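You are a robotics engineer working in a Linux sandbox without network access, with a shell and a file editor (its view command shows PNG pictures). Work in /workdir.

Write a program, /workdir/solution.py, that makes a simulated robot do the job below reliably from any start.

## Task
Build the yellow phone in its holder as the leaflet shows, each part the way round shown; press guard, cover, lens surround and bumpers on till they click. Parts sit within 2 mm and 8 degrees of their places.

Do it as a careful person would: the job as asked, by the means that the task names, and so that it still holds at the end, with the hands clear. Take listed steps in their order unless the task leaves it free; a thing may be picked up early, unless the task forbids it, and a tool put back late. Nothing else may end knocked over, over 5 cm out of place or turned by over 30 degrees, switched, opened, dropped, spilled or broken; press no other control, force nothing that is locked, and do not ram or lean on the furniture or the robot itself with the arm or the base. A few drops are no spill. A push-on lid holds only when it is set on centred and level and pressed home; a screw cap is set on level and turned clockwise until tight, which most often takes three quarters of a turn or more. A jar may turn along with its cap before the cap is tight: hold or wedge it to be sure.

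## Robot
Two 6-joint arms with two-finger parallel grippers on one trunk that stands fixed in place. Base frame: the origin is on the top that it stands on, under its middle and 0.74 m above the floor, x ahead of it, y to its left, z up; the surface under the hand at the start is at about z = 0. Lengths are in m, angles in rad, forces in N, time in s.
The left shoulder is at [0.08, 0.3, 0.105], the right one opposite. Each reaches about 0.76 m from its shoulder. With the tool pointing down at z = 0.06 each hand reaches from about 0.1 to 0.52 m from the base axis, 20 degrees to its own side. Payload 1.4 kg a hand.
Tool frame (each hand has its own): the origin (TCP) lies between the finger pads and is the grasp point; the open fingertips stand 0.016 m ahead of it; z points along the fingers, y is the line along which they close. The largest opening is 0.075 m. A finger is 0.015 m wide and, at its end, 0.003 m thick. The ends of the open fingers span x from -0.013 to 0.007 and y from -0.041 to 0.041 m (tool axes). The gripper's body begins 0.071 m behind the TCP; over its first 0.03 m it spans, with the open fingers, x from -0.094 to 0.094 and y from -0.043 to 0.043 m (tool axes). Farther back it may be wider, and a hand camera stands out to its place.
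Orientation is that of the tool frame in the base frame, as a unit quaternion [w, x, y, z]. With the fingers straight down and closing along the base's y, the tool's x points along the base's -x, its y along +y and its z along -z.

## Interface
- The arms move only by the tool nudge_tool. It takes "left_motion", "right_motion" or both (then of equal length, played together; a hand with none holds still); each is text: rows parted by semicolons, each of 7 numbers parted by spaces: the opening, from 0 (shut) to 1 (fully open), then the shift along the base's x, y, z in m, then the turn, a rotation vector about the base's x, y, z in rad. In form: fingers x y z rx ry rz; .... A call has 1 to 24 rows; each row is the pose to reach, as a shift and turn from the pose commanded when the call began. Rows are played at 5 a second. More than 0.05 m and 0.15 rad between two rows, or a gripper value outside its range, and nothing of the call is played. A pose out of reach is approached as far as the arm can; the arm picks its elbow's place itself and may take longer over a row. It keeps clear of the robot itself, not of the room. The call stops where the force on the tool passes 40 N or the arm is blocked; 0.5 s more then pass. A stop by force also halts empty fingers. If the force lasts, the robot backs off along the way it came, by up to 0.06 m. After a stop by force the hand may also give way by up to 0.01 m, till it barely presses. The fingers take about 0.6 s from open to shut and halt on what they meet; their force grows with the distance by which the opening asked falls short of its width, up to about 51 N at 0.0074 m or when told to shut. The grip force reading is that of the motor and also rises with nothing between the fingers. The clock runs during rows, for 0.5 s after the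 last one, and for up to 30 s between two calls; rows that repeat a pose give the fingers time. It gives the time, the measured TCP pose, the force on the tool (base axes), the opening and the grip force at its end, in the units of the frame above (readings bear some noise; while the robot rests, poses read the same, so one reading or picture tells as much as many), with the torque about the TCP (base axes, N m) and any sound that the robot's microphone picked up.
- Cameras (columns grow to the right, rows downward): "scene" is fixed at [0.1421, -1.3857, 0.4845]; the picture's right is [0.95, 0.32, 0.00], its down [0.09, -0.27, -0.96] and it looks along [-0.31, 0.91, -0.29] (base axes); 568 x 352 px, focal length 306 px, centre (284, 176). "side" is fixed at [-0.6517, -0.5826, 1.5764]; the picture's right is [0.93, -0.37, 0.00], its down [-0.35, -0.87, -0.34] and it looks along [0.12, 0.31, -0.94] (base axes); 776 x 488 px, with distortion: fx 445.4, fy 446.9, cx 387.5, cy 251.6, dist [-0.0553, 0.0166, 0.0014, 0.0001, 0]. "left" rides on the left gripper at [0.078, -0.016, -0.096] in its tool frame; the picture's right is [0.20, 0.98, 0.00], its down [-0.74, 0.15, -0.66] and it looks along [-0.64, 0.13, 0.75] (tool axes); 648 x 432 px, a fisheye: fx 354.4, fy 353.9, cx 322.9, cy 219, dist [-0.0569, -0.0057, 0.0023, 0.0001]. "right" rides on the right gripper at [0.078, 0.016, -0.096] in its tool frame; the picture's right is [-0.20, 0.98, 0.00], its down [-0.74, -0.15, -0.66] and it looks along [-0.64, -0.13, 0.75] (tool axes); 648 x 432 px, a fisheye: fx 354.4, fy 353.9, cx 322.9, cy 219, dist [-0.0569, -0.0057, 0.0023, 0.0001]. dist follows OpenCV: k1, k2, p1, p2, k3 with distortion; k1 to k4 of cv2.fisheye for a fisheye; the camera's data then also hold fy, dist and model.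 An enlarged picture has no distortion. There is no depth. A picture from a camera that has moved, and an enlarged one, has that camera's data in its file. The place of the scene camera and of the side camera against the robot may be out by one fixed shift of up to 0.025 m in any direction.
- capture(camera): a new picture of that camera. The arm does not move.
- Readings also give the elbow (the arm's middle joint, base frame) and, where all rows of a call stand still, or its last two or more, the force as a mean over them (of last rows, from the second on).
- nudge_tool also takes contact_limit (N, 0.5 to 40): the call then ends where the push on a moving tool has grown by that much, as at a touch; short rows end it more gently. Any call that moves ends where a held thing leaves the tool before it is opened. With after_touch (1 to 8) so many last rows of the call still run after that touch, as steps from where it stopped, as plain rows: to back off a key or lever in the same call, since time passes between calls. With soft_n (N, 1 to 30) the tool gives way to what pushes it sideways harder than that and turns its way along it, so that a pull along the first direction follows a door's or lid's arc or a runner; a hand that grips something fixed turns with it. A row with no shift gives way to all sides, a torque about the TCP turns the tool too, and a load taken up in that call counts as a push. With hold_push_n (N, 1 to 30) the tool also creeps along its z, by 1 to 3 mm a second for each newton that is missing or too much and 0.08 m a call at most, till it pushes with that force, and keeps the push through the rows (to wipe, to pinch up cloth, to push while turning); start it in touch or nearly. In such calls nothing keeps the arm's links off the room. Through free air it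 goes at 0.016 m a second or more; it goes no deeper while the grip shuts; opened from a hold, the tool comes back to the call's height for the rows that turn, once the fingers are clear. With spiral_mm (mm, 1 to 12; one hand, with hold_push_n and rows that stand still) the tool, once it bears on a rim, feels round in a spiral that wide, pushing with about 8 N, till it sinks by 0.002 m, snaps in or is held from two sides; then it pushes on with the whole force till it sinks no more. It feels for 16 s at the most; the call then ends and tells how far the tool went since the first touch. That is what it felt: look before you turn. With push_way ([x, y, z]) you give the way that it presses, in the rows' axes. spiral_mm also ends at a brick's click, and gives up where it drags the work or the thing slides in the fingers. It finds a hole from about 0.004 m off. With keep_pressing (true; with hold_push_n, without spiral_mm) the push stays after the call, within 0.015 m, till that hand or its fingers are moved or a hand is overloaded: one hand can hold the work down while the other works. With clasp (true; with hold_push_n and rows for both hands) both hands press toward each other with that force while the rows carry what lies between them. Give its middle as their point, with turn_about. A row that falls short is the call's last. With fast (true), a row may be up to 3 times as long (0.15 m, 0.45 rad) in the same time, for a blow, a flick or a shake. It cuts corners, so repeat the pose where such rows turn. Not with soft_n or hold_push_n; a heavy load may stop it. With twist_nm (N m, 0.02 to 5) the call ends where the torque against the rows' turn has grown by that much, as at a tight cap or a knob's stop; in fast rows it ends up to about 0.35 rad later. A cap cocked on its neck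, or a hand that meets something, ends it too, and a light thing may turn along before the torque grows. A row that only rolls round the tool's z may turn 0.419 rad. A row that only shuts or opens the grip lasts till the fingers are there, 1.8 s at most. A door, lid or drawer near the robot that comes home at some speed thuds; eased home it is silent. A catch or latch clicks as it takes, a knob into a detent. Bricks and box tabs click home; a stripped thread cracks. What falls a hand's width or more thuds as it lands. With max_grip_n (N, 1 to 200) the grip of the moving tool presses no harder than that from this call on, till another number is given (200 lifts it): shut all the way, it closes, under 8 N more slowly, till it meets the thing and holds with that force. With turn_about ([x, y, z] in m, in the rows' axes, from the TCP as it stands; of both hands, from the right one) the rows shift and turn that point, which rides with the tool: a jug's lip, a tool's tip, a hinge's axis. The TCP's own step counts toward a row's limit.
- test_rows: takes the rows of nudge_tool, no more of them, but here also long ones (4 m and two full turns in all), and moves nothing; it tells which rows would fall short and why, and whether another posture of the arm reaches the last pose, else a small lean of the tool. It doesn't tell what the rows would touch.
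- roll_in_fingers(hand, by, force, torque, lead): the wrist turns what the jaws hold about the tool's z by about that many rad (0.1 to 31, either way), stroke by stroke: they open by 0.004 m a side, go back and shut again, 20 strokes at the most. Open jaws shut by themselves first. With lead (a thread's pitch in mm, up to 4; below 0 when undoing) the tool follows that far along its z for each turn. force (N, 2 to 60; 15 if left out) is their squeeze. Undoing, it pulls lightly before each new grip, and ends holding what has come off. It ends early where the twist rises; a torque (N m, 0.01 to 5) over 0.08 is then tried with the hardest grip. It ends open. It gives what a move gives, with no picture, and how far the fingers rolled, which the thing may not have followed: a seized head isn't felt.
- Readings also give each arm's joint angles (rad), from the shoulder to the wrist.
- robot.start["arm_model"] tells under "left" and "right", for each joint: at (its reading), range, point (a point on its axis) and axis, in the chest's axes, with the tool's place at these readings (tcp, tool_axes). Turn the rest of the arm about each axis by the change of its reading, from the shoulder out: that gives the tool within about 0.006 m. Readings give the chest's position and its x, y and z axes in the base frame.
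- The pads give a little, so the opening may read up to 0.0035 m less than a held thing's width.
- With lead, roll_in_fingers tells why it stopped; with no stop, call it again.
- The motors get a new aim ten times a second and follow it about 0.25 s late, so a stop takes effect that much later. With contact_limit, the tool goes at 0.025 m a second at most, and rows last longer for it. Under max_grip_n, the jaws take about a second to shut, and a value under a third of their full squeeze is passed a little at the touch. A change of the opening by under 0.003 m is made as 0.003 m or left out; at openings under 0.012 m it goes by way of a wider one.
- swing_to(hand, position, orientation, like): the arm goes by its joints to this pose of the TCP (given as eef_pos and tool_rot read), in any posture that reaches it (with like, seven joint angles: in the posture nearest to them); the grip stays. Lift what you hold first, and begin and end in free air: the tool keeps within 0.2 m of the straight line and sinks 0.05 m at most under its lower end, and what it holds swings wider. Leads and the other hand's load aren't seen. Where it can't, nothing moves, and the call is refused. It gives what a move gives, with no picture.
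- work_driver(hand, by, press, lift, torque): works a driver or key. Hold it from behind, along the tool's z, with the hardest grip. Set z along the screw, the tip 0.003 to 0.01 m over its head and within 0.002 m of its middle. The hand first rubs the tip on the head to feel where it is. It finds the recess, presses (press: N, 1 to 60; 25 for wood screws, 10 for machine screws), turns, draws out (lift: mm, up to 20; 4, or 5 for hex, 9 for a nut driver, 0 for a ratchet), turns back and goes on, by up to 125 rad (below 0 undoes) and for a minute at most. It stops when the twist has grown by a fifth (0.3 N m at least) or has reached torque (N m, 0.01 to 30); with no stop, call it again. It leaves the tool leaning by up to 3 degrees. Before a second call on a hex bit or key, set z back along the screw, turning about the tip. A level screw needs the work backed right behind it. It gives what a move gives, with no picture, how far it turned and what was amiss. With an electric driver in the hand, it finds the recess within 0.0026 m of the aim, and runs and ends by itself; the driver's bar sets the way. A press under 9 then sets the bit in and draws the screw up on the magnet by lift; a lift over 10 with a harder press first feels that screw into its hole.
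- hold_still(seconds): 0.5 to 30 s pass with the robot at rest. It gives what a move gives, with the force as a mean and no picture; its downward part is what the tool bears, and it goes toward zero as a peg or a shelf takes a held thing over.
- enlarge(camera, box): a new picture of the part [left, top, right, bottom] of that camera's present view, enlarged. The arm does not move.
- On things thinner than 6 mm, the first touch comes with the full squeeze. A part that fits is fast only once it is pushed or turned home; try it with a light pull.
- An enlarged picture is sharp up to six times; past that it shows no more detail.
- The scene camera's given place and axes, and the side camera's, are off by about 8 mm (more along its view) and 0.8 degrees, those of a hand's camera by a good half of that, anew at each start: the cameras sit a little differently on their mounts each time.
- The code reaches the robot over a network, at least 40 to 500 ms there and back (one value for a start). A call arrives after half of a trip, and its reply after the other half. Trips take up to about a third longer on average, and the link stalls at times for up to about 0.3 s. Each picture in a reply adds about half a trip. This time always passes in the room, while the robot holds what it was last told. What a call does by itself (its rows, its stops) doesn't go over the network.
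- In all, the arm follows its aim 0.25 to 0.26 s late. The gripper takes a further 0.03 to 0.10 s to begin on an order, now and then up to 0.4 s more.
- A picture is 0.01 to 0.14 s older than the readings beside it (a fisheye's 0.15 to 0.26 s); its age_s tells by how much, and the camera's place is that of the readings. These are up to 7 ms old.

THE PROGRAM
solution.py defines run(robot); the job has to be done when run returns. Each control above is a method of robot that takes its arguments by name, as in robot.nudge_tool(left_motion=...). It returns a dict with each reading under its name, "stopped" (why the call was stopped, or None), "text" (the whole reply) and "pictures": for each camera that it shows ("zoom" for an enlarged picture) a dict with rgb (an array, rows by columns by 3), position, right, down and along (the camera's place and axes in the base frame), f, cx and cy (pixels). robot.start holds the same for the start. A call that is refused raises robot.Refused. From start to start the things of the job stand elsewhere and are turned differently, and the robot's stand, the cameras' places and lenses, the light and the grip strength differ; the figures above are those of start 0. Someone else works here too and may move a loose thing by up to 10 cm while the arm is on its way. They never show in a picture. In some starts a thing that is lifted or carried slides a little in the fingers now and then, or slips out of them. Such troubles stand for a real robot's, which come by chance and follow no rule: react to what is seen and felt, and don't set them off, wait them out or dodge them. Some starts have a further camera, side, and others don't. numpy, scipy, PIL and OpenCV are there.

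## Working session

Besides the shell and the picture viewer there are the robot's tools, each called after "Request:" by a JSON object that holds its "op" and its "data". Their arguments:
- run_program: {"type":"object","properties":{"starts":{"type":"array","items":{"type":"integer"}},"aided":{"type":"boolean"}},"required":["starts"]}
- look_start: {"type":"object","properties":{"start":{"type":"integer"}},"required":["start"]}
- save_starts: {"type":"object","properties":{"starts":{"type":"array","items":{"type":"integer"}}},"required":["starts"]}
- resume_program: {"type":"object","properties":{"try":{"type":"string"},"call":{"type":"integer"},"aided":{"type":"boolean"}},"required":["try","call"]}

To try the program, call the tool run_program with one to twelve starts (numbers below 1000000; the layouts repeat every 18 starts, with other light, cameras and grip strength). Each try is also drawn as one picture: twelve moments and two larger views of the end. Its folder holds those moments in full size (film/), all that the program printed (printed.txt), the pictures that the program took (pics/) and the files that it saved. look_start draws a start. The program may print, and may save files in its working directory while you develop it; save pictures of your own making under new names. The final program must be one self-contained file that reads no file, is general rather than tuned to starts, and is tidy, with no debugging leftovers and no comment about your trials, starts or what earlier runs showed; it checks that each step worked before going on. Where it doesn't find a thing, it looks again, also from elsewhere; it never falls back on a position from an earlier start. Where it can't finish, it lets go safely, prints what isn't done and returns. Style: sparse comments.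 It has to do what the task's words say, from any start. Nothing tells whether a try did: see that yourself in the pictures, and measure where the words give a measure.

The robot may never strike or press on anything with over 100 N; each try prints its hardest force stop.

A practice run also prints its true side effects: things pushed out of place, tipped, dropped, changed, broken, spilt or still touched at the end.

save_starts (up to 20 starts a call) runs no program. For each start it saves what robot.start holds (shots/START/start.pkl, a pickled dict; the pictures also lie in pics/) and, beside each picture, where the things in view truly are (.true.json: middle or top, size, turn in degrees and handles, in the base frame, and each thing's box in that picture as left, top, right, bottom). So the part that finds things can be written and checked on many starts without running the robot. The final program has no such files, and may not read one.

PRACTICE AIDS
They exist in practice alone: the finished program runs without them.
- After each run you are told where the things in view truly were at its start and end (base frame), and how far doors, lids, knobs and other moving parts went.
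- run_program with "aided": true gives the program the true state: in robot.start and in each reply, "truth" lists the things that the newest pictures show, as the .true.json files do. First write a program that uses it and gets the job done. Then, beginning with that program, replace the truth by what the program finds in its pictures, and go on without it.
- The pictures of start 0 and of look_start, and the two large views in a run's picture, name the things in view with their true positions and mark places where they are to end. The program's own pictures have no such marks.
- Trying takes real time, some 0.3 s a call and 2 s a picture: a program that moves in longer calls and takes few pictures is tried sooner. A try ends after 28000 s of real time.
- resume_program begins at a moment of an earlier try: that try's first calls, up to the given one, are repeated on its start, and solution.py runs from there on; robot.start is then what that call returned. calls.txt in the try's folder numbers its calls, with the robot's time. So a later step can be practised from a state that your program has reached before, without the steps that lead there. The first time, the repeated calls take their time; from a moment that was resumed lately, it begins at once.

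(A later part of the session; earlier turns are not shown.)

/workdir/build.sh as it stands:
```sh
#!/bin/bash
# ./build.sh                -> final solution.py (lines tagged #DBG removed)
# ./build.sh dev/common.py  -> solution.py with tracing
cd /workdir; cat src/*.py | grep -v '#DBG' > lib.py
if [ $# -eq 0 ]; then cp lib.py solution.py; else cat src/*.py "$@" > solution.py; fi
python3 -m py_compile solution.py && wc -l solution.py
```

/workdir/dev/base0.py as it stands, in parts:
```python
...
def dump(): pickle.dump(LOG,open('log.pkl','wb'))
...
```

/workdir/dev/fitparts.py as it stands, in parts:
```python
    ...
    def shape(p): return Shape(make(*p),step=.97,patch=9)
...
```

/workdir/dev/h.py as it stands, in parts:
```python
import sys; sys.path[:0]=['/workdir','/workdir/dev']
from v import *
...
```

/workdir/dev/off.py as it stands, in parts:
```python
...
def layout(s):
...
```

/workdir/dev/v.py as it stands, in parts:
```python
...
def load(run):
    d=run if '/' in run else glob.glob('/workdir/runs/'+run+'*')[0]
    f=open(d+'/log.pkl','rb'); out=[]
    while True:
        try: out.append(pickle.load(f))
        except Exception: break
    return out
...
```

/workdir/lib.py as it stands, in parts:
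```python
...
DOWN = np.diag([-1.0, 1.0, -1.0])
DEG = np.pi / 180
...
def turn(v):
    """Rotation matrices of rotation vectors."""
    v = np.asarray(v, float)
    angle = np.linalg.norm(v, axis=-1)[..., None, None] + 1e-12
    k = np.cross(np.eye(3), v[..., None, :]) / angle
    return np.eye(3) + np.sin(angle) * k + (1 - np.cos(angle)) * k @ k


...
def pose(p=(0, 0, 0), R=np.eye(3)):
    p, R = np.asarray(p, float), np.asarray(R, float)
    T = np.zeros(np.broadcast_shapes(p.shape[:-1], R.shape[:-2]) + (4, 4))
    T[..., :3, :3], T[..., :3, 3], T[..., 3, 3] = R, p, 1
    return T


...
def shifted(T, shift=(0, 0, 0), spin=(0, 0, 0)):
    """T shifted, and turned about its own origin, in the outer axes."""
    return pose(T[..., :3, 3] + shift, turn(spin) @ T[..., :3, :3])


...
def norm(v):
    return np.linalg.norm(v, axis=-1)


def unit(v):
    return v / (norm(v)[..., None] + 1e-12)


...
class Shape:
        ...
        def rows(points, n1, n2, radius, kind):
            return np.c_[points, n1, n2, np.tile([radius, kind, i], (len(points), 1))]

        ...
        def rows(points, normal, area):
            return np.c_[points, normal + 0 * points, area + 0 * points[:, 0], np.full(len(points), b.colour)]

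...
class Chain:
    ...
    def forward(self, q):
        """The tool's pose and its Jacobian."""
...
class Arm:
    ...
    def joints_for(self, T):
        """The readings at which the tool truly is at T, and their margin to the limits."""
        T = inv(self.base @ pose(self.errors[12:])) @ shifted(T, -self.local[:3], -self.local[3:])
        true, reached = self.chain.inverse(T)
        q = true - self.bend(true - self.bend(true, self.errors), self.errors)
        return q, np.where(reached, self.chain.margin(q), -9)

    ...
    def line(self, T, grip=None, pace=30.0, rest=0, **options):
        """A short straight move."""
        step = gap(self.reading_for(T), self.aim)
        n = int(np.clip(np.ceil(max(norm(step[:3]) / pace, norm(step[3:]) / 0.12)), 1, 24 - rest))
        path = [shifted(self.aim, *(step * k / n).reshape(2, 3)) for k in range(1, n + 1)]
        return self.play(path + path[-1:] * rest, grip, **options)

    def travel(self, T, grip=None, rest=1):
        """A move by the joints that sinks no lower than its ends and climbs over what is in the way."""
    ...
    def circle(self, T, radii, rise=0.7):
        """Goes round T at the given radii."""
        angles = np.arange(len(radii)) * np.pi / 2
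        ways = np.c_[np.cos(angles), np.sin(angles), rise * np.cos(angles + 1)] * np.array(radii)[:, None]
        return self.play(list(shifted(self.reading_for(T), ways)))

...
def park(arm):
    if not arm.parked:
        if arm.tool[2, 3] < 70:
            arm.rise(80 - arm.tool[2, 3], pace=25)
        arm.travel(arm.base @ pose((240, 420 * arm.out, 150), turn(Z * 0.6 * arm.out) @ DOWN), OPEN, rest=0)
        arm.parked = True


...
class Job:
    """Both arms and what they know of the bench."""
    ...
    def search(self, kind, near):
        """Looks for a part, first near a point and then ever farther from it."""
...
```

View /workdir/pics/a.jpg

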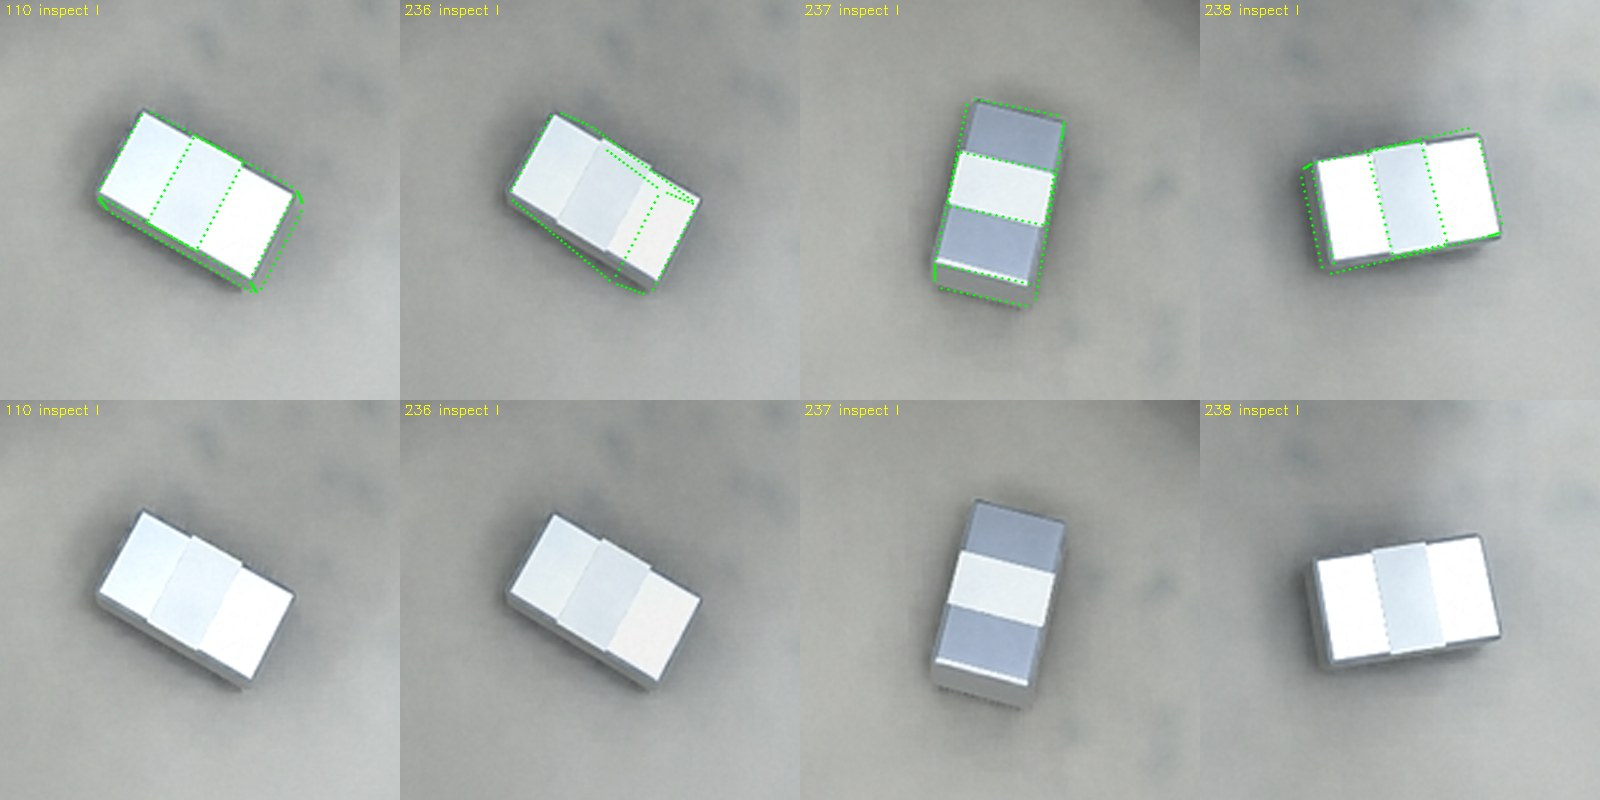

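```bash
cd /workdir && python3 dev/p.py 033_start109 x; grep -n "adopt bump\|inspect bump\|!!!\|===== bump\|===== shove" runs/033_start109/trace.txt | cut -c1-190 | head -60; python3 dev/p.py 033_start121 x; python3 dev/p.py 033_start135 x
```

```text
## 033_start109
2110 bumper r f c1.3 t0/0 w10 g BROKEN h-2.9 m0.7 m0.5 m0.3 down5.9/2.8/0.8 m0.3 down5.9/2.8/0.2 d0.0 L(0.5 0.3 1.3 t0 y0) SNAP P0:0.0 s*25 B*12R SHOVE B*19R SHOVE B*4R !!the right hand did not get to [-163. -274.   42.] !!no way to take the bumper !!no way to take the bumper !!no way to take the bumper !!no way to take the bump ...  !!the right hand did not get to [-162. -273.   42.] !!no way to take the bumper 2985 END real 2391 s, cpu 414 s, 352 MB
101:  adopt bumper [-109.    60.3   12. ] t180 y-9 w213 sh0.46 su0.94
102:  adopt bumper [-121.4 -210.6   12. ] t0 y-17 w146 sh0.55 su0.62
103:  adopt bumper [  52.9 -403.3    5.2] t90 y81 w38 sh0.34 su0.27
1309:  inspect bumper [-109.    60.4   12. ] t180 y12 w236 sh0.53 su0.97
1312:===== bumper left final cost 1.2 hold [-0.   -0.    1.15] tilts 0.009608439520832235 0.029966546030095742 10.45 20.45 [23.6 60.  24.7]
1411:  inspect bumper [-121.8 -210.8   12. ] t0 y-14 w198 sh0.68 su0.76
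1414:===== bumper right final cost 1.3 hold [-2.   -0.    1.15] tilts 0.006321164744974794 0.015727747586282703 10.45 20.45 [-23.6  60.   24.7]
1500:  inspect bumper [  50.7 -403.     4.5] t135 y-139 w36 sh0.37 su0.37
1505:  inspect bumper [  62.9 -401.7    4.3] t141 y-133 w35 sh0.64 su0.02
1510:  inspect bumper [  64.3 -400.8    3.9] t41 y179 w35 sh0.47 su0.05
1589:  adopt bumper [  67.  -375.6    5.2] t90 y-137 w43 sh0.24 su0.40
1594:  inspect bumper [  73.7 -382.     4.1] t135 y-150 w34 sh0.44 su0.21
1599:  inspect bumper [  73.4 -382.     4.2] t135 y-150 w26 sh0.26 su0.12
1604:  inspect bumper [  73.1 -382.     4.2] t135 y-150 w18 sh0.04 su0.09
1633:  adopt bumper [-148.6 -286.4    3. ] t0 y-14 w192 sh0.64 su0.82
1649:  inspect bumper [-148.4 -286.6    3. ] t0 y3 w252 sh0.71 su0.80
1654:===== shove right [-161.31 -260.19    3.7 ] [-178.91 -217.69    3.7 ] [-0.38 -0.16 -0.91] 75.0
1689:  inspect bumper [-161.  -272.4    3. ] t180 y-9 w177 sh0.39 su0.80
1692:===== shove right [-163.09 -273.71    3.65] [-180.69 -231.21    3.65] [-0.46 -0.19 -0.87] 18.41540009750821
1699:!!! the right hand did not get to [-163. -274.   42.]
1703:  inspect bumper [-160.9 -273.1    2.4] t179 y164 w276 sh0.74 su1.00
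1708:!!! no way to take the bumper
1712:  inspect bumper [-160.7 -273.1    2.3] t179 y110 w276 sh0.74 su1.00
1717:!!! no way to take the bumper
1721:  inspect bumper [-160.5 -273.5    2.4] t1 y-1 w244 sh0.73 su0.78
1726:!!! no way to take the bumper
1730:  inspect bumper [-160.6 -273.6    2.5] t1 y112 w256 sh0.74 su0.81
1735:!!! no way to take the bumper
1739:  inspect bumper [-160.7 -273.4    2.9] t0 y18 w254 sh0.73 su0.80
1744:!!! no way to take the bumper
1748:  inspect bumper [-160.8 -273.3    2.5] t179 y-80 w275 sh0.73 su1.00
1753:===== shove right [-162.57 -273.36    3.65] [-180.17 -230.87    3.65] [-0.46 -0.19 -0.87] 18.498756357170578
1758:!!! the right hand did not get to [-163. -273.   42.]
1762:  inspect bumper [-160.9 -273.2    2.4] t179 y-89 w275 sh0.74 su1.00
1767:===== shove right [-162.66 -273.26    3.65] [-180.27 -230.76    3.65] [-0.46 -0.19 -0.87] 18.479356972958186
1772:!!! the right hand did not get to [-163. -273.   42.]
1776:  inspect bumper [-160.7 -273.2    2.4] t1 y3 w243 sh0.73 su0.78
1781:===== shove right [-162.66 -272.9     3.65] [-180.27 -230.41    3.65] [-0.46 -0.19 -0.87] 18.377097074715948
1786:!!! the right hand did not get to [-163. -273.   42.]
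1790:  inspect bumper [-160.4 -273.5    2.5] t1 y1 w244 sh0.73 su0.78
1795:===== shove right [-162.39 -273.2     3.65] [-179.99 -230.7     3.65] [-0.46 -0.19 -0.87] 18.425097438683338
1800:!!! the right hand did not get to [-162. -273.   42.]
1804:  inspect bumper [-160.7 -273.1    2.4] t179 y17 w262 sh0.72 su0.97
1809:!!! no way to take the bumper
## 033_start121
2085 bumper r r c7.5 t34/44 w10 BROKEN(R) BROKEN(R) !!the right hand did not get to [-159. -156.   23.]
2103 bumper l r c7.0 t30/47 w10 BROKEN(R) BROKEN(R) !!the left hand did not get to [-159. -156.    4.]
2144 bumper r r c7.1 t39/38 w10 B*4R !!the right hand did not get to [-158. -155.   42.]
2161 bumper l r c7.5 t39/38 w10 g !!the bumper is not as it was
2214 bumper l r c7.8 t45/32 w10 BROKEN(R) !!the left hand did not get to [-158. -155.   24.]
2242 bumper l r c12.0 t45/34 w10 !!the bumper is not as it was
2320 bumper l r c5.7 t30/47 w10 !!the bumper is not as it was
2518 bumper r f c1.2 t0/0 w10 g BROKEN h-2.9 m2.3 m0.3 down4.5/2.8/0.0 d0.0 L(-0.3 0.1 1.6 t1 y0) SNAP P0:0.0 s*4
2677 bumper r f c1.2 t0/0 w10 g h-1.9 m1.5 m0.5 down4.5/2.8/0.5 m0.1 down4.5/2.8/-1.2 d0.0 L(0.1 0.1 1.5 t0 y0) SNAP P0:0.0 2773 END real 2294 s, cpu 202 s, 355 MB
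## 033_start135
1432 batter r f c1.8 t0/0 w60 g h-0.8 BROKEN !!slipped
1876 bumper l r c6.9 t30/47 w10 !!the bumper is not as it was
2158 bumper r f c1.3 t0/0 w10 !!the bumper is not as it was
2359 bumper r f c1.2 t0/0 w10 g h-2.8 m0.5 m0.8 m0.1 m0.7 down5.9/2.8/1.3 m0.5 m0.8 down5.9/2.8/-0.2 m1.2 down5.9/2.8/0.6 m0.6 down5.9/2.8/-0.8 m2.0 down5.9/2.8/1.1 m0.3 down5.9/2.8/-0.2 d0.0 L(-0.5 0.6 0.9 t0 y-1) SNAP P0:0.0 SHOVE
2633 bumper r f c6.5 t30/30 w10 B*3R !!the right hand did not get to [-217. -231.    4.] SHOVE
2715 bumper r f c2.3 t8/8 w10 B*3R !!the right hand did not get to [-191. -258.    2.]
2731 bumper r f c2.3 t8/8 w10 g h-2.8 SLIDE1.6/0 m2.7 m0.8 down4.5/2.8/-1.2 m0.7 down4.5/2.8/-0.3 m0.3 down4.5/2.8/-0.9 d0.0 L(-0.1 -0.1 1.2 t1 y-0) SNAP P0:0.0 s*9
2908 bumper r f c1.2 t0/0 w10 g h-2.8 m0.4 m0.2 down4.5/2.8/-0.0 d0.0 L(0.2 0.5 1.3 t1 y0) SNAP P0:0.0 2967 END real 2281 s, cpu 241 s, 371 MB
```

```bash
cd /workdir && cat dev/e23.py; cat dev/e22.py; ls dev; python3 - <<'E'
import cv2,numpy as np,glob
ims=[]
for s in (109,112):
    for c in ('side','scene'):
        f=glob.glob(f'/workdir/shots/{s}/pics/*{c}.png')
        if f:
            im=cv2.imread(f[0]); h,w=im.shape[:2]
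            im=im[h//5:h*4//5,w//4:w*3//4+60]; ims.append(cv2.resize(im,(800,520),interpolation=cv2.INTER_CUBIC))
while len(ims)<4: ims.append(ims[0]*0)
cv2.imwrite('/workdir/pics/a.jpg',np.vstack([np.hstack(ims[:2]),np.hstack(ims[2:4])]))
E
```

```text
def _run(robot):
    job = Job(robot); F = np.array([370, -60, 0.])
    for arm in job.arms: park(arm)
    for arm in job.arms: arm.base = pose(-F)
    arm = job.arms[1]
    part = Part(BUMPER, pose((-245.5, -256, 0)))
    relief = job.bench.relief()
    from collections import Counter
    texts = Counter()
    for a in np.arange(0, 360, 22.5):
        way = turn(Z * a * DEG) @ X; line = []
        for tools in strokes(part, way, 45, relief):
            start, end = tools
            q, margins = arm.joints_for(tools); room = arm.chain.room(q)
            if margins.min() < 0.0: continue
            inward = unit((arm.shoulder - start[:3, 3]) * (1, 1, 0)); above = shifted(start, CRUISE * Z)
            poses = shifted(np.array([shifted(above, -70 * inward), above, start, end]), 0 * inward)
            q, m = arm.joints_for(poses)
            if m.min() <= 0: line.append('M%d' % m.argmin()); continue
            t = robot.test_rows(**arm.rows(arm.chain.forward(q)[0], 0))['text']
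            texts[t[:300]] += 1
            line.append(('ok' if 'short' not in t else 'x') + '(%.0f,%.0f|%.1f,%.1f)' % (*room, *start[:2, 2]))
        trace(a, ' '.join(line))
    for t, n in texts.most_common(12): trace(n, t)
def _run(robot):
    job = Job(robot); job.survey()
    _f = Arm.fingers
    def fingers(self, grip, **o):
        if o.get('max_grip_n') == 5:
            def show(): return '%.1f/%.0f%s' % (self.opening, self.reply[self.side + '_grasp_force'], '!' if self.reply['stopped'] else '')
            for name, steps in (('5,0', [(0, 5), (0, None)]), ('2,0,5', [(0, 2), (0, None), (0, 5)]), ('11,5', [(11, 200), (0, 5), (0, None)]), ('7@5', [(7, 5), (0, None), (0, None)]), ('8.5@5', [(8.5, 5), (0, None), (0, None)])):
                out = []
                for k in range(6):
                    _f(self, 15 + k, max_grip_n=200)
                    out.append(' '.join([(_f(self, g, **({'max_grip_n': n} if n else {})), show())[1] for g, n in steps]))
                trace('  EXP', name, ' | '.join(out))
            _f(self, 20, max_grip_n=200)
        return _f(self, grip, **o)
    Arm.fingers = fingers
    place = BUMPER.places[0]
    part = min((p for p in job.bench.parts if p.kind is BUMPER), key=lambda p: norm(p.middle - job.arms[1].shoulder))
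    for _ in range(4):
        try:
            job.free_hands()
            part = job.inspect(part)
            if not part: break
            planner = Planner(job.arms, job.bench, part, place); move = planner.plan(part)
            if not move:
                job.shove(part, planner); continue
            trace('===== plan', move.arm.side, move.cost, move.final)
            job.pick(move)
            if move.final: break
            job.stage(move)
        except Trouble as t:
            trace('!!!', t)
    job.free_hands()
base0.py
colours.pkl
common.py
crop.py
draw.py
e1.py
e10.py
e11.py
e12.py
e2.py
e20.py
e21.py
e22.py
e23.py
e3.py
e4.py
e5.py
e6.py
e7.py
e8.py
e9.py
ed.py
f1.py
fitfinger.py
fitframe.py
fitparts.py
h.py
late.py
lsheet.py
off.py
p.py
rect.py
s.sh
s1.py
s2.py
sheet.py
t1.py
t10.py
t11.py
t12.py
t13.py
t14.py
t15.py
t16.py
t17.py
t2.py
t20.py
t21.py
t22.py
t23.py
t24.py
t3.py
t4.py
t5.py
t6.py
t7.py
t8.py
t9.py
u1.py
u2.py
u3.py
u4.py
u5.py
u6.py
u7.py
u8.py
u9.py
v.py
vis0.py
```

View /workdir/pics/a.jpg

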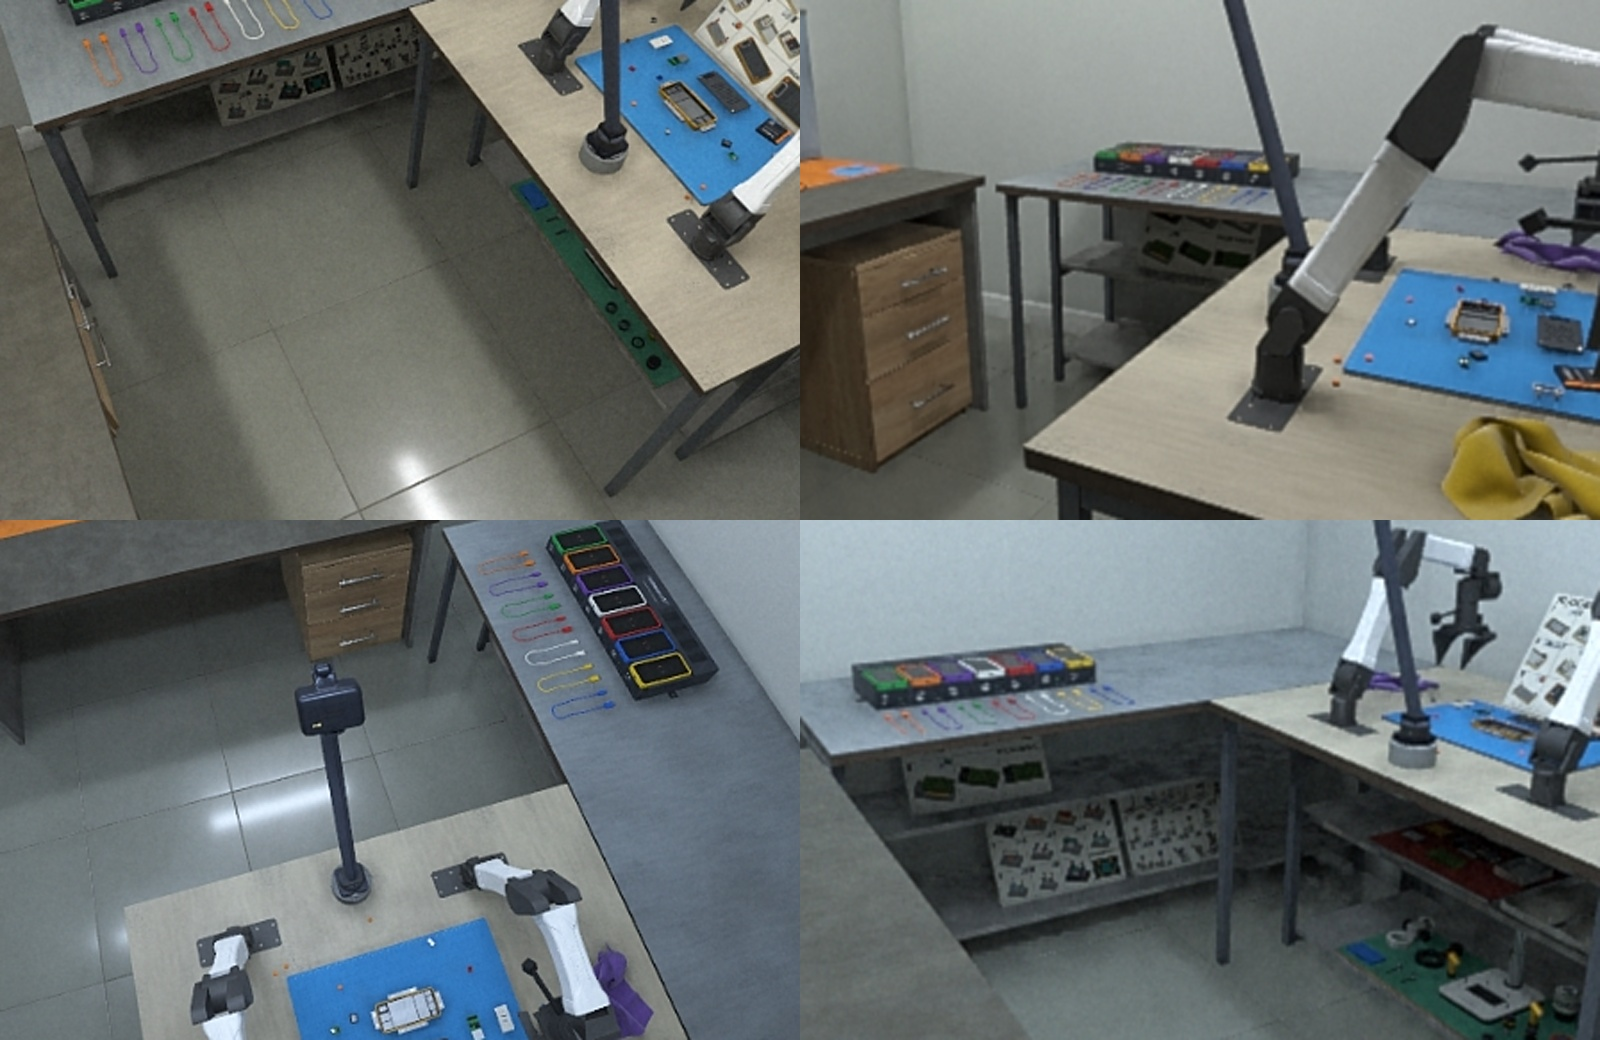

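```bash
cd /workdir && cat > dev/e30.py <<'E'
def _run(robot):
    job = Job(robot); rng = np.random.default_rng(int(abs(robot.start['left_ft_force'][0]) * 1000 + abs(robot.start['right_eef_pos'][2]) * 1e5)); out = []
    for arm in job.arms: park(arm)
    arm = job.arms[1]; arm.travel(pose((330, -150, 90), turn(Z * 0.5) @ DOWN))
    t0 = time.time()
    while len(out) < 900 and time.time() - t0 < 420:
        k = rng.choice([1, 1, 1, 0, 0, -1, -1]); axis = np.array([60 * k * k, -300 * k, 0.])
        bearing = rng.uniform(*{1: (-40, 95), 0: (-80, 50), -1: (-85, 0)}[k]) * DEG
        way = turn(Z * bearing) @ X
        a = rng.uniform(0, 2 * np.pi); lean = 50 * DEG * rng.uniform() ** 0.7
        R = turn(lean * np.array([np.cos(a), np.sin(a), 0])) @ turn(Z * rng.uniform(0, 2 * np.pi)) @ DOWN
        z, opening = rng.choice([0, 0, 5, 20, 45]), rng.choice([0, 20, 20, 75])
        radii = np.r_[200, np.arange(160, 47, -5)]
        poses = pose(axis + radii[:, None] * way + z * Z, R)
        q, m = arm.joints_for(poses)
        n = np.argmax(np.r_[m, -1] < 0.03)
        if n < 14: continue
        text = robot.test_rows(**arm.rows(arm.chain.forward(q[:n])[0], opening))['text']
        out.append(dict(k=k, poses=poses[:n], q=q[:n], opening=opening, text=text))
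    pickle.dump(out, open('probe.pkl', 'wb'))
E
./build.sh dev/common.py dev/e30.py
```

```text
2207 solution.py
```

Request:
{"op": "run_program", "data": {"starts": [1,4,9], "aided": true}}

```text
start 1: the program ran to its end; ended at 81 s after 903 calls; force stops 0; side effects: none; picture: runs/034_start1/film.png
truly, at the start (base frame, m): large camera module middle [0.4, 0.332, 0.004], turned -129.0 degrees; blue camera module middle [0.272, 0.146, 0.013], turned -177.0 degrees; selfie camera module middle [0.282, 0.287, 0.012], turned -56.0 degrees; black loudspeaker middle [0.28, -0.092, 0.013], turned 127.0 degrees; green port board middle [0.265, -0.13, 0.018], turned -90.0 degrees; green logic board middle [0.35, 0.175, 0.018], turned -90.0 degrees; orange-banded battery middle [0.405, -0.108, 0.013], turned 104.0 degrees; white board guard middle [0.35, 0.245, 0.018], turned -90.0 degrees; ribbed back cover middle [0.38, 0.04, 0.019], turned -90.0 degrees; silver lens surround middle [0.365, -0.175, 0.018], turned -90.0 degrees; yellow polishing cloth middle [0.358, -0.389, 0.016], its own corners [[0.353, -0.392, 0.001], [0.312, -0.481, 0.002], [0.373, -0.497, 0.009], [0.438, -0.272, 0.003]], 36% lying open; purple screen cloth middle [0.367, 0.508, 0.014], its own corners [[0.26, 0.552, 0.009], [0.276, 0.529, 0.001], [0.446, 0.484, 0.001], [0.441, 0.59, 0.001]], 36% lying open; blue work board middle [0.28, 0.04, 0.009], turned -90.0 degrees; yellow phone frame middle [0.27, 0.04, 0.016], turned -90.0 degrees; phone building leaflet middle [0.555, 0.034, 0.133], turned -90.0 degrees
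truly, at the end (base frame, m): large camera module middle [0.4, 0.332, 0.004], turned -129.0 degrees; blue camera module middle [0.272, 0.146, 0.013], turned -177.0 degrees; selfie camera module middle [0.282, 0.287, 0.012], turned -56.0 degrees; red earpiece middle [0.23, 0.2, 0.012], turned 110.0 degrees; vibration motor middle [0.179, -0.006, 0.012], turned 45.0 degrees; black loudspeaker middle [0.28, -0.092, 0.013], turned 127.0 degrees; green port board middle [0.265, -0.13, 0.018], turned -90.0 degrees; green logic board middle [0.35, 0.175, 0.018], turned -90.0 degrees; orange-banded battery middle [0.405, -0.108, 0.013], turned 104.0 degrees; white board guard middle [0.35, 0.245, 0.018], turned -90.0 degrees; ribbed back cover middle [0.38, 0.04, 0.019], turned -90.0 degrees; silver lens surround middle [0.365, -0.175, 0.018], turned -90.0 degrees; orange corner bumper middle [0.161, 0.1, 0.012], turned -118.0 degrees; orange corner bumper middle [0.148, -0.171, 0.012], turned -109.0 degrees; purple screen cloth middle [0.367, 0.508, 0.014], its own corners [[0.26, 0.552, 0.009], [0.276, 0.529, 0.001], [0.446, 0.484, 0.001], [0.441, 0.59, 0.001]], 36% lying open; yellow phone frame middle [0.27, 0.04, 0.016], turned -90.0 degrees

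start 4: the program ran to its end; ended at 81 s after 903 calls; force stops 0; side effects: none; picture: runs/034_start4/film.png
truly, at the start (base frame, m): large camera module middle [0.449, 0.305, 0.004], turned -44.0 degrees; blue camera module middle [0.404, 0.347, 0.004], turned -132.0 degrees; selfie camera module middle [0.503, 0.114, 0.003], turned -163.0 degrees; red earpiece middle [0.275, 0.21, 0.012], turned -16.0 degrees; black loudspeaker middle [0.302, -0.083, 0.013], turned 175.0 degrees; green port board middle [0.315, -0.13, 0.018], turned -90.0 degrees; green logic board middle [0.4, 0.175, 0.018], turned -90.0 degrees; orange-banded battery middle [0.469, -0.08, 0.013], turned 163.0 degrees; white board guard middle [0.4, 0.245, 0.018], turned -90.0 degrees; ribbed back cover middle [0.43, 0.04, 0.019], turned -90.0 degrees; silver lens surround middle [0.415, -0.175, 0.018], turned -90.0 degrees; yellow polishing cloth middle [0.408, -0.389, 0.016], its own corners [[0.403, -0.392, 0.001], [0.362, -0.481, 0.002], [0.423, -0.497, 0.009], [0.488, -0.272, 0.003]], 36% lying open; purple screen cloth middle [0.417, 0.508, 0.014], its own corners [[0.31, 0.552, 0.009], [0.326, 0.529, 0.001], [0.496, 0.484, 0.001], [0.491, 0.59, 0.001]], 36% lying open; yellow phone frame middle [0.32, 0.04, 0.016], turned -90.0 degrees; blue work board middle [0.33, 0.04, 0.009], turned -90.0 degrees; phone building leaflet middle [0.627, 0.023, 0.133], turned -91.0 degrees
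truly, at the end (base frame, m): large camera module middle [0.449, 0.305, 0.004], turned -44.0 degrees; blue camera module middle [0.404, 0.347, 0.004], turned -132.0 degrees; selfie camera module middle [0.503, 0.114, 0.003], turned -163.0 degrees; red earpiece middle [0.275, 0.21, 0.012], turned -16.0 degrees; vibration motor middle [0.19, 0.143, 0.012], turned -159.0 degrees; black loudspeaker middle [0.302, -0.083, 0.013], turned 175.0 degrees; green port board middle [0.315, -0.13, 0.018], turned -90.0 degrees; green logic board middle [0.4, 0.175, 0.018], turned -90.0 degrees; orange-banded battery middle [0.469, -0.08, 0.013], turned 163.0 degrees; white board guard middle [0.4, 0.245, 0.018], turned -90.0 degrees; ribbed back cover middle [0.43, 0.04, 0.019], turned -90.0 degrees; silver lens surround middle [0.415, -0.175, 0.018], turned -90.0 degrees; orange corner bumper middle [0.228, -0.094, 0.012], turned -47.0 degrees; yellow phone frame middle [0.32, 0.04, 0.016], turned -90.0 degrees; blue work board middle [0.33, 0.04, 0.009], turned -90.0 degrees; purple screen cloth middle [0.417, 0.508, 0.014], its own corners [[0.31, 0.552, 0.009], [0.326, 0.529, 0.001], [0.496, 0.484, 0.001], [0.491, 0.59, 0.001]], 36% lying open

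start 9: the program ran to its end; ended at 107 s after 903 calls; force stops 0; side effects: none; picture: runs/034_start9/film.png
truly, at the start (base frame, m): large camera module middle [0.391, 0.186, 0.013], turned -47.0 degrees; blue camera module middle [0.38, 0.234, 0.004], turned -143.0 degrees; red earpiece middle [0.282, 0.119, 0.012], turned -119.0 degrees; black loudspeaker middle [0.356, -0.163, 0.013], turned 37.0 degrees; green port board middle [0.365, -0.23, 0.018], turned -90.0 degrees; green logic board middle [0.45, 0.075, 0.018], turned -90.0 degrees; orange-banded battery middle [0.489, -0.201, 0.013], turned -131.0 degrees; white board guard middle [0.45, 0.145, 0.018], turned -90.0 degrees; ribbed back cover middle [0.48, -0.06, 0.019], turned -90.0 degrees; silver lens surround middle [0.465, -0.275, 0.018], turned -90.0 degrees; orange corner bumper middle [0.27, -0.349, 0.003], turned 11.0 degrees; orange corner bumper middle [0.263, -0.304, 0.012], turned -22.0 degrees; purple screen cloth middle [0.467, 0.408, 0.014], its own corners [[0.36, 0.452, 0.009], [0.376, 0.429, 0.001], [0.546, 0.384, 0.001], [0.541, 0.49, 0.001]], 36% lying open; yellow polishing cloth middle [0.458, -0.489, 0.016], its own corners [[0.453, -0.492, 0.001], [0.412, -0.581, 0.002], [0.473, -0.597, 0.009], [0.538, -0.372, 0.003]], 36% lying open; yellow phone frame middle [0.37, -0.06, 0.016], turned -90.0 degrees; blue work board middle [0.38, -0.06, 0.009], turned -90.0 degrees
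truly, at the end (base frame, m): large camera module middle [0.391, 0.186, 0.013], turned -47.0 degrees; blue camera module middle [0.38, 0.234, 0.004], turned -143.0 degrees; red earpiece middle [0.282, 0.119, 0.012], turned -119.0 degrees; vibration motor middle [0.248, 0.116, 0.012], turned 144.0 degrees; black loudspeaker middle [0.356, -0.163, 0.013], turned 37.0 degrees; green port board middle [0.365, -0.23, 0.018], turned -90.0 degrees; green logic board middle [0.45, 0.075, 0.018], turned -90.0 degrees; orange-banded battery middle [0.489, -0.201, 0.013], turned -131.0 degrees; white board guard middle [0.45, 0.145, 0.018], turned -90.0 degrees; ribbed back cover middle [0.48, -0.06, 0.019], turned -90.0 degrees; silver lens surround middle [0.465, -0.275, 0.018], turned -90.0 degrees; orange corner bumper middle [0.208, -0.156, 0.003], turned -33.0 degrees; orange corner bumper middle [0.27, -0.349, 0.003], turned 11.0 degrees; orange corner bumper middle [0.263, -0.304, 0.012], turned -22.0 degrees; yellow phone frame middle [0.37, -0.06, 0.016], turned -90.0 degrees; blue work board middle [0.38, -0.06, 0.009], turned -90.0 degrees
```

```bash
cd /workdir && cat > dev/t30.py <<'E'
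import sys,re,glob,pickle; sys.path[:0]=['/workdir','/workdir/dev']
from off import *
from collections import Counter
D=[d for f in glob.glob('runs/034*/probe.pkl') for d in pickle.load(open(f,'rb'))]
C=Counter(re.sub(r'[\d.]+','N',d['text'])[:330] for d in D)
for t,n in C.most_common(8): print(n,t)
for d in D[:6]: print(d['k'],len(d['q']),d['text'][:400])
E
python3 dev/t30.py
```

```text
301 right hand would fall short: row N, N, N, N, N, N, N, N, N, N, N, N, N, N, N, N, N, N, N, N, N, N, N, N (row N: the arm would meet the robot's body; short by N m and N rad; no clear posture reaches the last pose from here)
288 right hand would fall short: row N, N, N, N, N, N, N, N, N, N, N, N, N, N, N, N, N, N, N, N, N, N, N (row N: the arm would meet the robot's body; short by N m and N rad; no clear posture reaches the last pose from here)
130 right hand would fall short: row N, N, N, N, N, N, N, N, N, N, N, N, N, N, N, N, N (row N: the arm would meet the robot's body; short by N m and N rad; no clear posture reaches the last pose from here)
121 right hand would fall short: row N, N, N, N, N, N, N, N, N, N, N, N, N, N, N (row N: the arm would meet the robot's body; short by N m and N rad; no clear posture reaches the last pose from here)
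118 right hand would fall short: row N, N, N, N, N, N, N, N, N, N, N, N, N, N, N, N (row N: the arm would meet the robot's body; short by N m and N rad; no clear posture reaches the last pose from here)
116 right hand would fall short: row N, N, N, N, N, N, N, N, N, N, N, N, N, N, N, N, N, N (row N: the arm would meet the robot's body; short by N m and N rad; no clear posture reaches the last pose from here)
114 right hand would fall short: row N, N, N, N, N, N, N, N, N, N, N, N, N, N, N, N, N, N, N (row N: the arm would meet the robot's body; short by N m and N rad; no clear posture reaches the last pose from here)
106 right hand would fall short: row N, N, N, N, N, N, N, N, N, N, N, N, N, N (row N: the arm would meet the robot's body; short by N m and N rad; no clear posture reaches the last pose from here)
0 24 every row is in reach
-1 16 right hand would fall short: row 13, 14, 15, 16 (row 13: the arm would meet the robot's body; short by 0.003 m and 0.0 rad; no clear posture reaches the last pose from here)
1 24 right hand would fall short: row 8, 9, 10, 11, 12, 13, 14, 15, 16, 17, 18, 19, 20, 21, 22, 23, 24 (row 8: the arm would meet the robot's body; short by 0.005 m and 0.0 rad; no clear posture reaches the last pose from here)
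1 24 right hand would fall short: row 11, 12, 13, 14, 15, 16, 17, 18, 19, 20, 21, 22, 23, 24 (row 11: the arm would meet the robot's body; short by 0.005 m and 0.0 rad; no clear posture reaches the last pose from here)
0 24 right hand would fall short: row 16, 17, 18, 19, 20, 21, 22, 23, 24 (row 16: the arm would meet the robot's body; short by 0.004 m and 0.0 rad; no clear posture reaches the last pose from here)
1 24 right hand would fall short: row 14, 15, 16, 17, 18, 19, 20, 21, 22, 23, 24 (row 14: the arm would meet the robot's body; short by 0.007 m and 0.0 rad; no clear posture reaches the last pose from here)
```

```bash
cd /workdir && cat > dev/t30.py <<'E'
import sys,re,glob,pickle; sys.path[:0]=['/workdir','/workdir/dev']
from off import *
D=[d for f in glob.glob('runs/034*/probe.pkl') for d in pickle.load(open(f,'rb'))]
_,arms,F=layout(1); arm=arms[1]
rows=[]
for d in D:
    m=re.search(r'short: row (\d+)',d['text']); n=len(d['q'])
    if not m: rows.append((d['k'],d['poses'][-1],d['q'][-1],d['opening'],0)); continue
    i=int(m[1])-1
    if i>=2 and 'body' in d['text']:
        rows.append((d['k'],shifted(d['poses'][i],(d['poses'][i-1][:3,3]-d['poses'][i][:3,3])/2),(d['q'][i]+d['q'][i-1])/2,d['opening'],1))
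k,T,q,op,hit=(np.array(c) for c in zip(*rows)); hit=hit>0
if __name__=='__main__':
    room=arm.chain.room(q)
    for kk in (1,0,-1):
        s=(k==kk); print(kk,s.sum(),(s&hit).sum(),'old room at boundary',np.percentile(room[s&hit],[2,10,50,90,98]).round(),'free',np.percentile(room[s&~hit],[2,50]).round() if (s&~hit).any() else '')
    import matplotlib; matplotlib.use('Agg')
E
python3 dev/t30.py 2>&1 | tail -5; cat > dev/t31.py <<'E'
from t30 import *
ims=[]
for kk in (1,0,-1):
    s=(k==kk)&hit; axis=np.array([60*kk*kk,-300*kk,0]); P=T[s,:3,3]-axis; r=norm(P[:,:2]); out=unit(P*(1,1,0))
    lean=np.degrees(np.arcsin(-(T[s,:3,2]*out).sum(1))); cx=(T[s,:3,0]*out).sum(1)
    im=np.full((520,540,3),255,np.uint8)
    for v in range(50,170,10): cv2.line(im,(0,520-(v-40)*4),(540,520-(v-40)*4),(220,220,220)); cv2.putText(im,str(v),(0,520-(v-40)*4),0,.4,(0,0,0))
    cv2.line(im,(270,0),(270,520),(200,200,200))
    for l,rr,c,z in zip(lean,r,cx,P[:,2]):
        col=(0,0,255) if c<-.6 else (255,0,0) if c>.6 else (0,160,0)
        cv2.circle(im,(int(270+l*5),int(520-(rr-40)*4)),2 if z<10 else 3,col,-1 if z<10 else 1)
    ims.append(im)
cv2.imwrite('pics/a.jpg',np.hstack(ims))
E
python3 dev/t31.py
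```

```text
Traceback (most recent call last):
  File "/workdir/dev/t30.py", line 17, in <module>
    import matplotlib; matplotlib.use('Agg')
    ^^^^^^^^^^^^^^^^^
ModuleNotFoundError: No module named 'matplotlib'
```

View /workdir/pics/a.jpg

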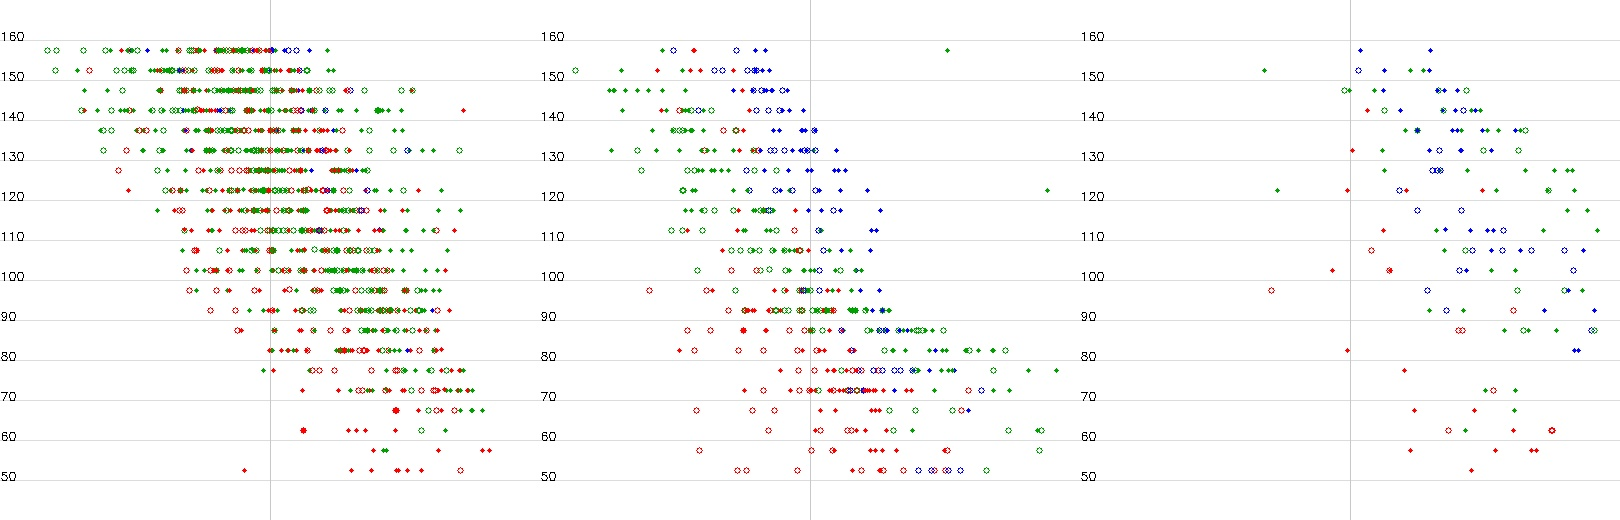

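```bash
cd /workdir && sed -i '/matplotlib/d' dev/t30.py && python3 dev/t30.py && cat > dev/t32.py <<'E'
from t30 import *
# hand spheres (x,y,z,r), mirrored in y; bodies: rounded boxes (cx, hx, hy, top, r)
def model(p,T,op,full=False):
    H=p[:4*NH].reshape(NH,4); B=p[4*NH:]
    H=np.vstack([H,H*(1,-1,1,1)])
    P=H[:,:3]@np.swapaxes(T[:,:3,:3],1,2)+T[:,None,:3,3]
    out=[]
    for (cx,hx,hy,top,r),y in ((B[0:5],-300),(B[5:10],-300),(B[10:15],0),(B[15:20],0),(B[0:5],300),(B[20:25],300)):
        d=np.stack([np.maximum(abs(P[...,0]-cx)-abs(hx),0),np.maximum(abs(P[...,1]-y)-abs(hy),0),np.maximum(P[...,2]-top,0)],-1)
        out.append(norm(d)-r-H[:,3])
    out=np.stack(out,1)
    return out if full else out.reshape(len(T),-1).min(1)
H0=np.array([(0,0,-15,25),(0,5,-55,35),(55,5,-105,40),(-55,5,-105,40),(0,5,-150,40),(90,5,-125,25)],float); NH=len(H0)
p0=np.r_[H0.ravel(),60,25,90,10,15, 65,5,5,130,45, 0,2,2,30,45, 0,2,2,400,20, 65,5,5,130,45]
def res(p):
    m=model(p,T,op); return np.r_[np.where(hit,m,np.minimum(m,0)),(p-p0)/40]
best=None; rng=np.random.default_rng(0)
for t in range(6):
    r=least_squares(res,(p0 if best is None else best.x)+rng.normal(0,6,len(p0))*(t>0),loss='soft_l1',f_scale=2,max_nfev=40)
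    if best is None or r.cost<best.cost: best=r
    print(r.cost)
p=best.x; print(p[:4*NH].reshape(NH,4).round()); print(p[4*NH:].reshape(-1,5).round())
m=model(p,T,op); f=model(p,T,op,True)
for kk in (1,0,-1):
    s=(k==kk)&hit; print(kk,np.percentile(m[s],[1,5,25,50,75,95,99]).round(1))
from collections import Counter
a=f.reshape(len(T),-1).argmin(1); print(sorted(Counter(zip(a[hit]//(2*NH),a[hit]%NH)).items()))
for o in (0,20,75): print(o,np.percentile(m[hit&(op==o)],[5,50,95]).round(1))
E
time python3 dev/t32.py
```

```text
1 1100 1090 old room at boundary [-32. -23.   1.  23.  32.] free [-49. -36.]
0 534 482 old room at boundary [-87. -73. -38. -11.   1.] free [-81. -65.]
-1 143 140 old room at boundary [-38. -27.  -3.  24.  39.] free [-33. -14.]
10897.144388212339
731.001144079959
370.18560250273293
173.73519045855002
25.287301014009312
91.4467666431137
[[ -33.   41.  -21.   18.]
 [   0.   51.  -53.   22.]
 [  77.   51.  -75.  -14.]
 [ -93.   39.  -67.   22.]
 [ -33.   36. -171.   22.]
 [  42.   35. -155.   22.]]
[[  72.    0.   76.   50.    3.]
 [ 106.   97.  105.  184.  -22.]
 [  -9.   -4.    5.   41.   14.]
 [  79.  100. -170.  390.  -22.]
 [  79.   -0.   13.  122.   16.]]
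1 [-0. -0. -0. -0. -0. -0. -0.]
0 [-0. -0. -0. -0. -0. -0. -0.]
-1 [-0. -0. -0. -0. -0. -0.  0.]
[((np.int64(1), np.int64(1)), 62), ((np.int64(1), np.int64(3)), 329), ((np.int64(1), np.int64(5)), 334), ((np.int64(3), np.int64(1)), 6), ((np.int64(3), np.int64(3)), 782), ((np.int64(3), np.int64(4)), 12), ((np.int64(3), np.int64(5)), 184), ((np.int64(5), np.int64(1)), 1), ((np.int64(5), np.int64(3)), 2)]
0 [-0. -0. -0.]
20 [-0. -0. -0.]
75 [-0. -0. -0.]
real	0m33.020s
user	0m50.707s
sys	0m0.080s
```

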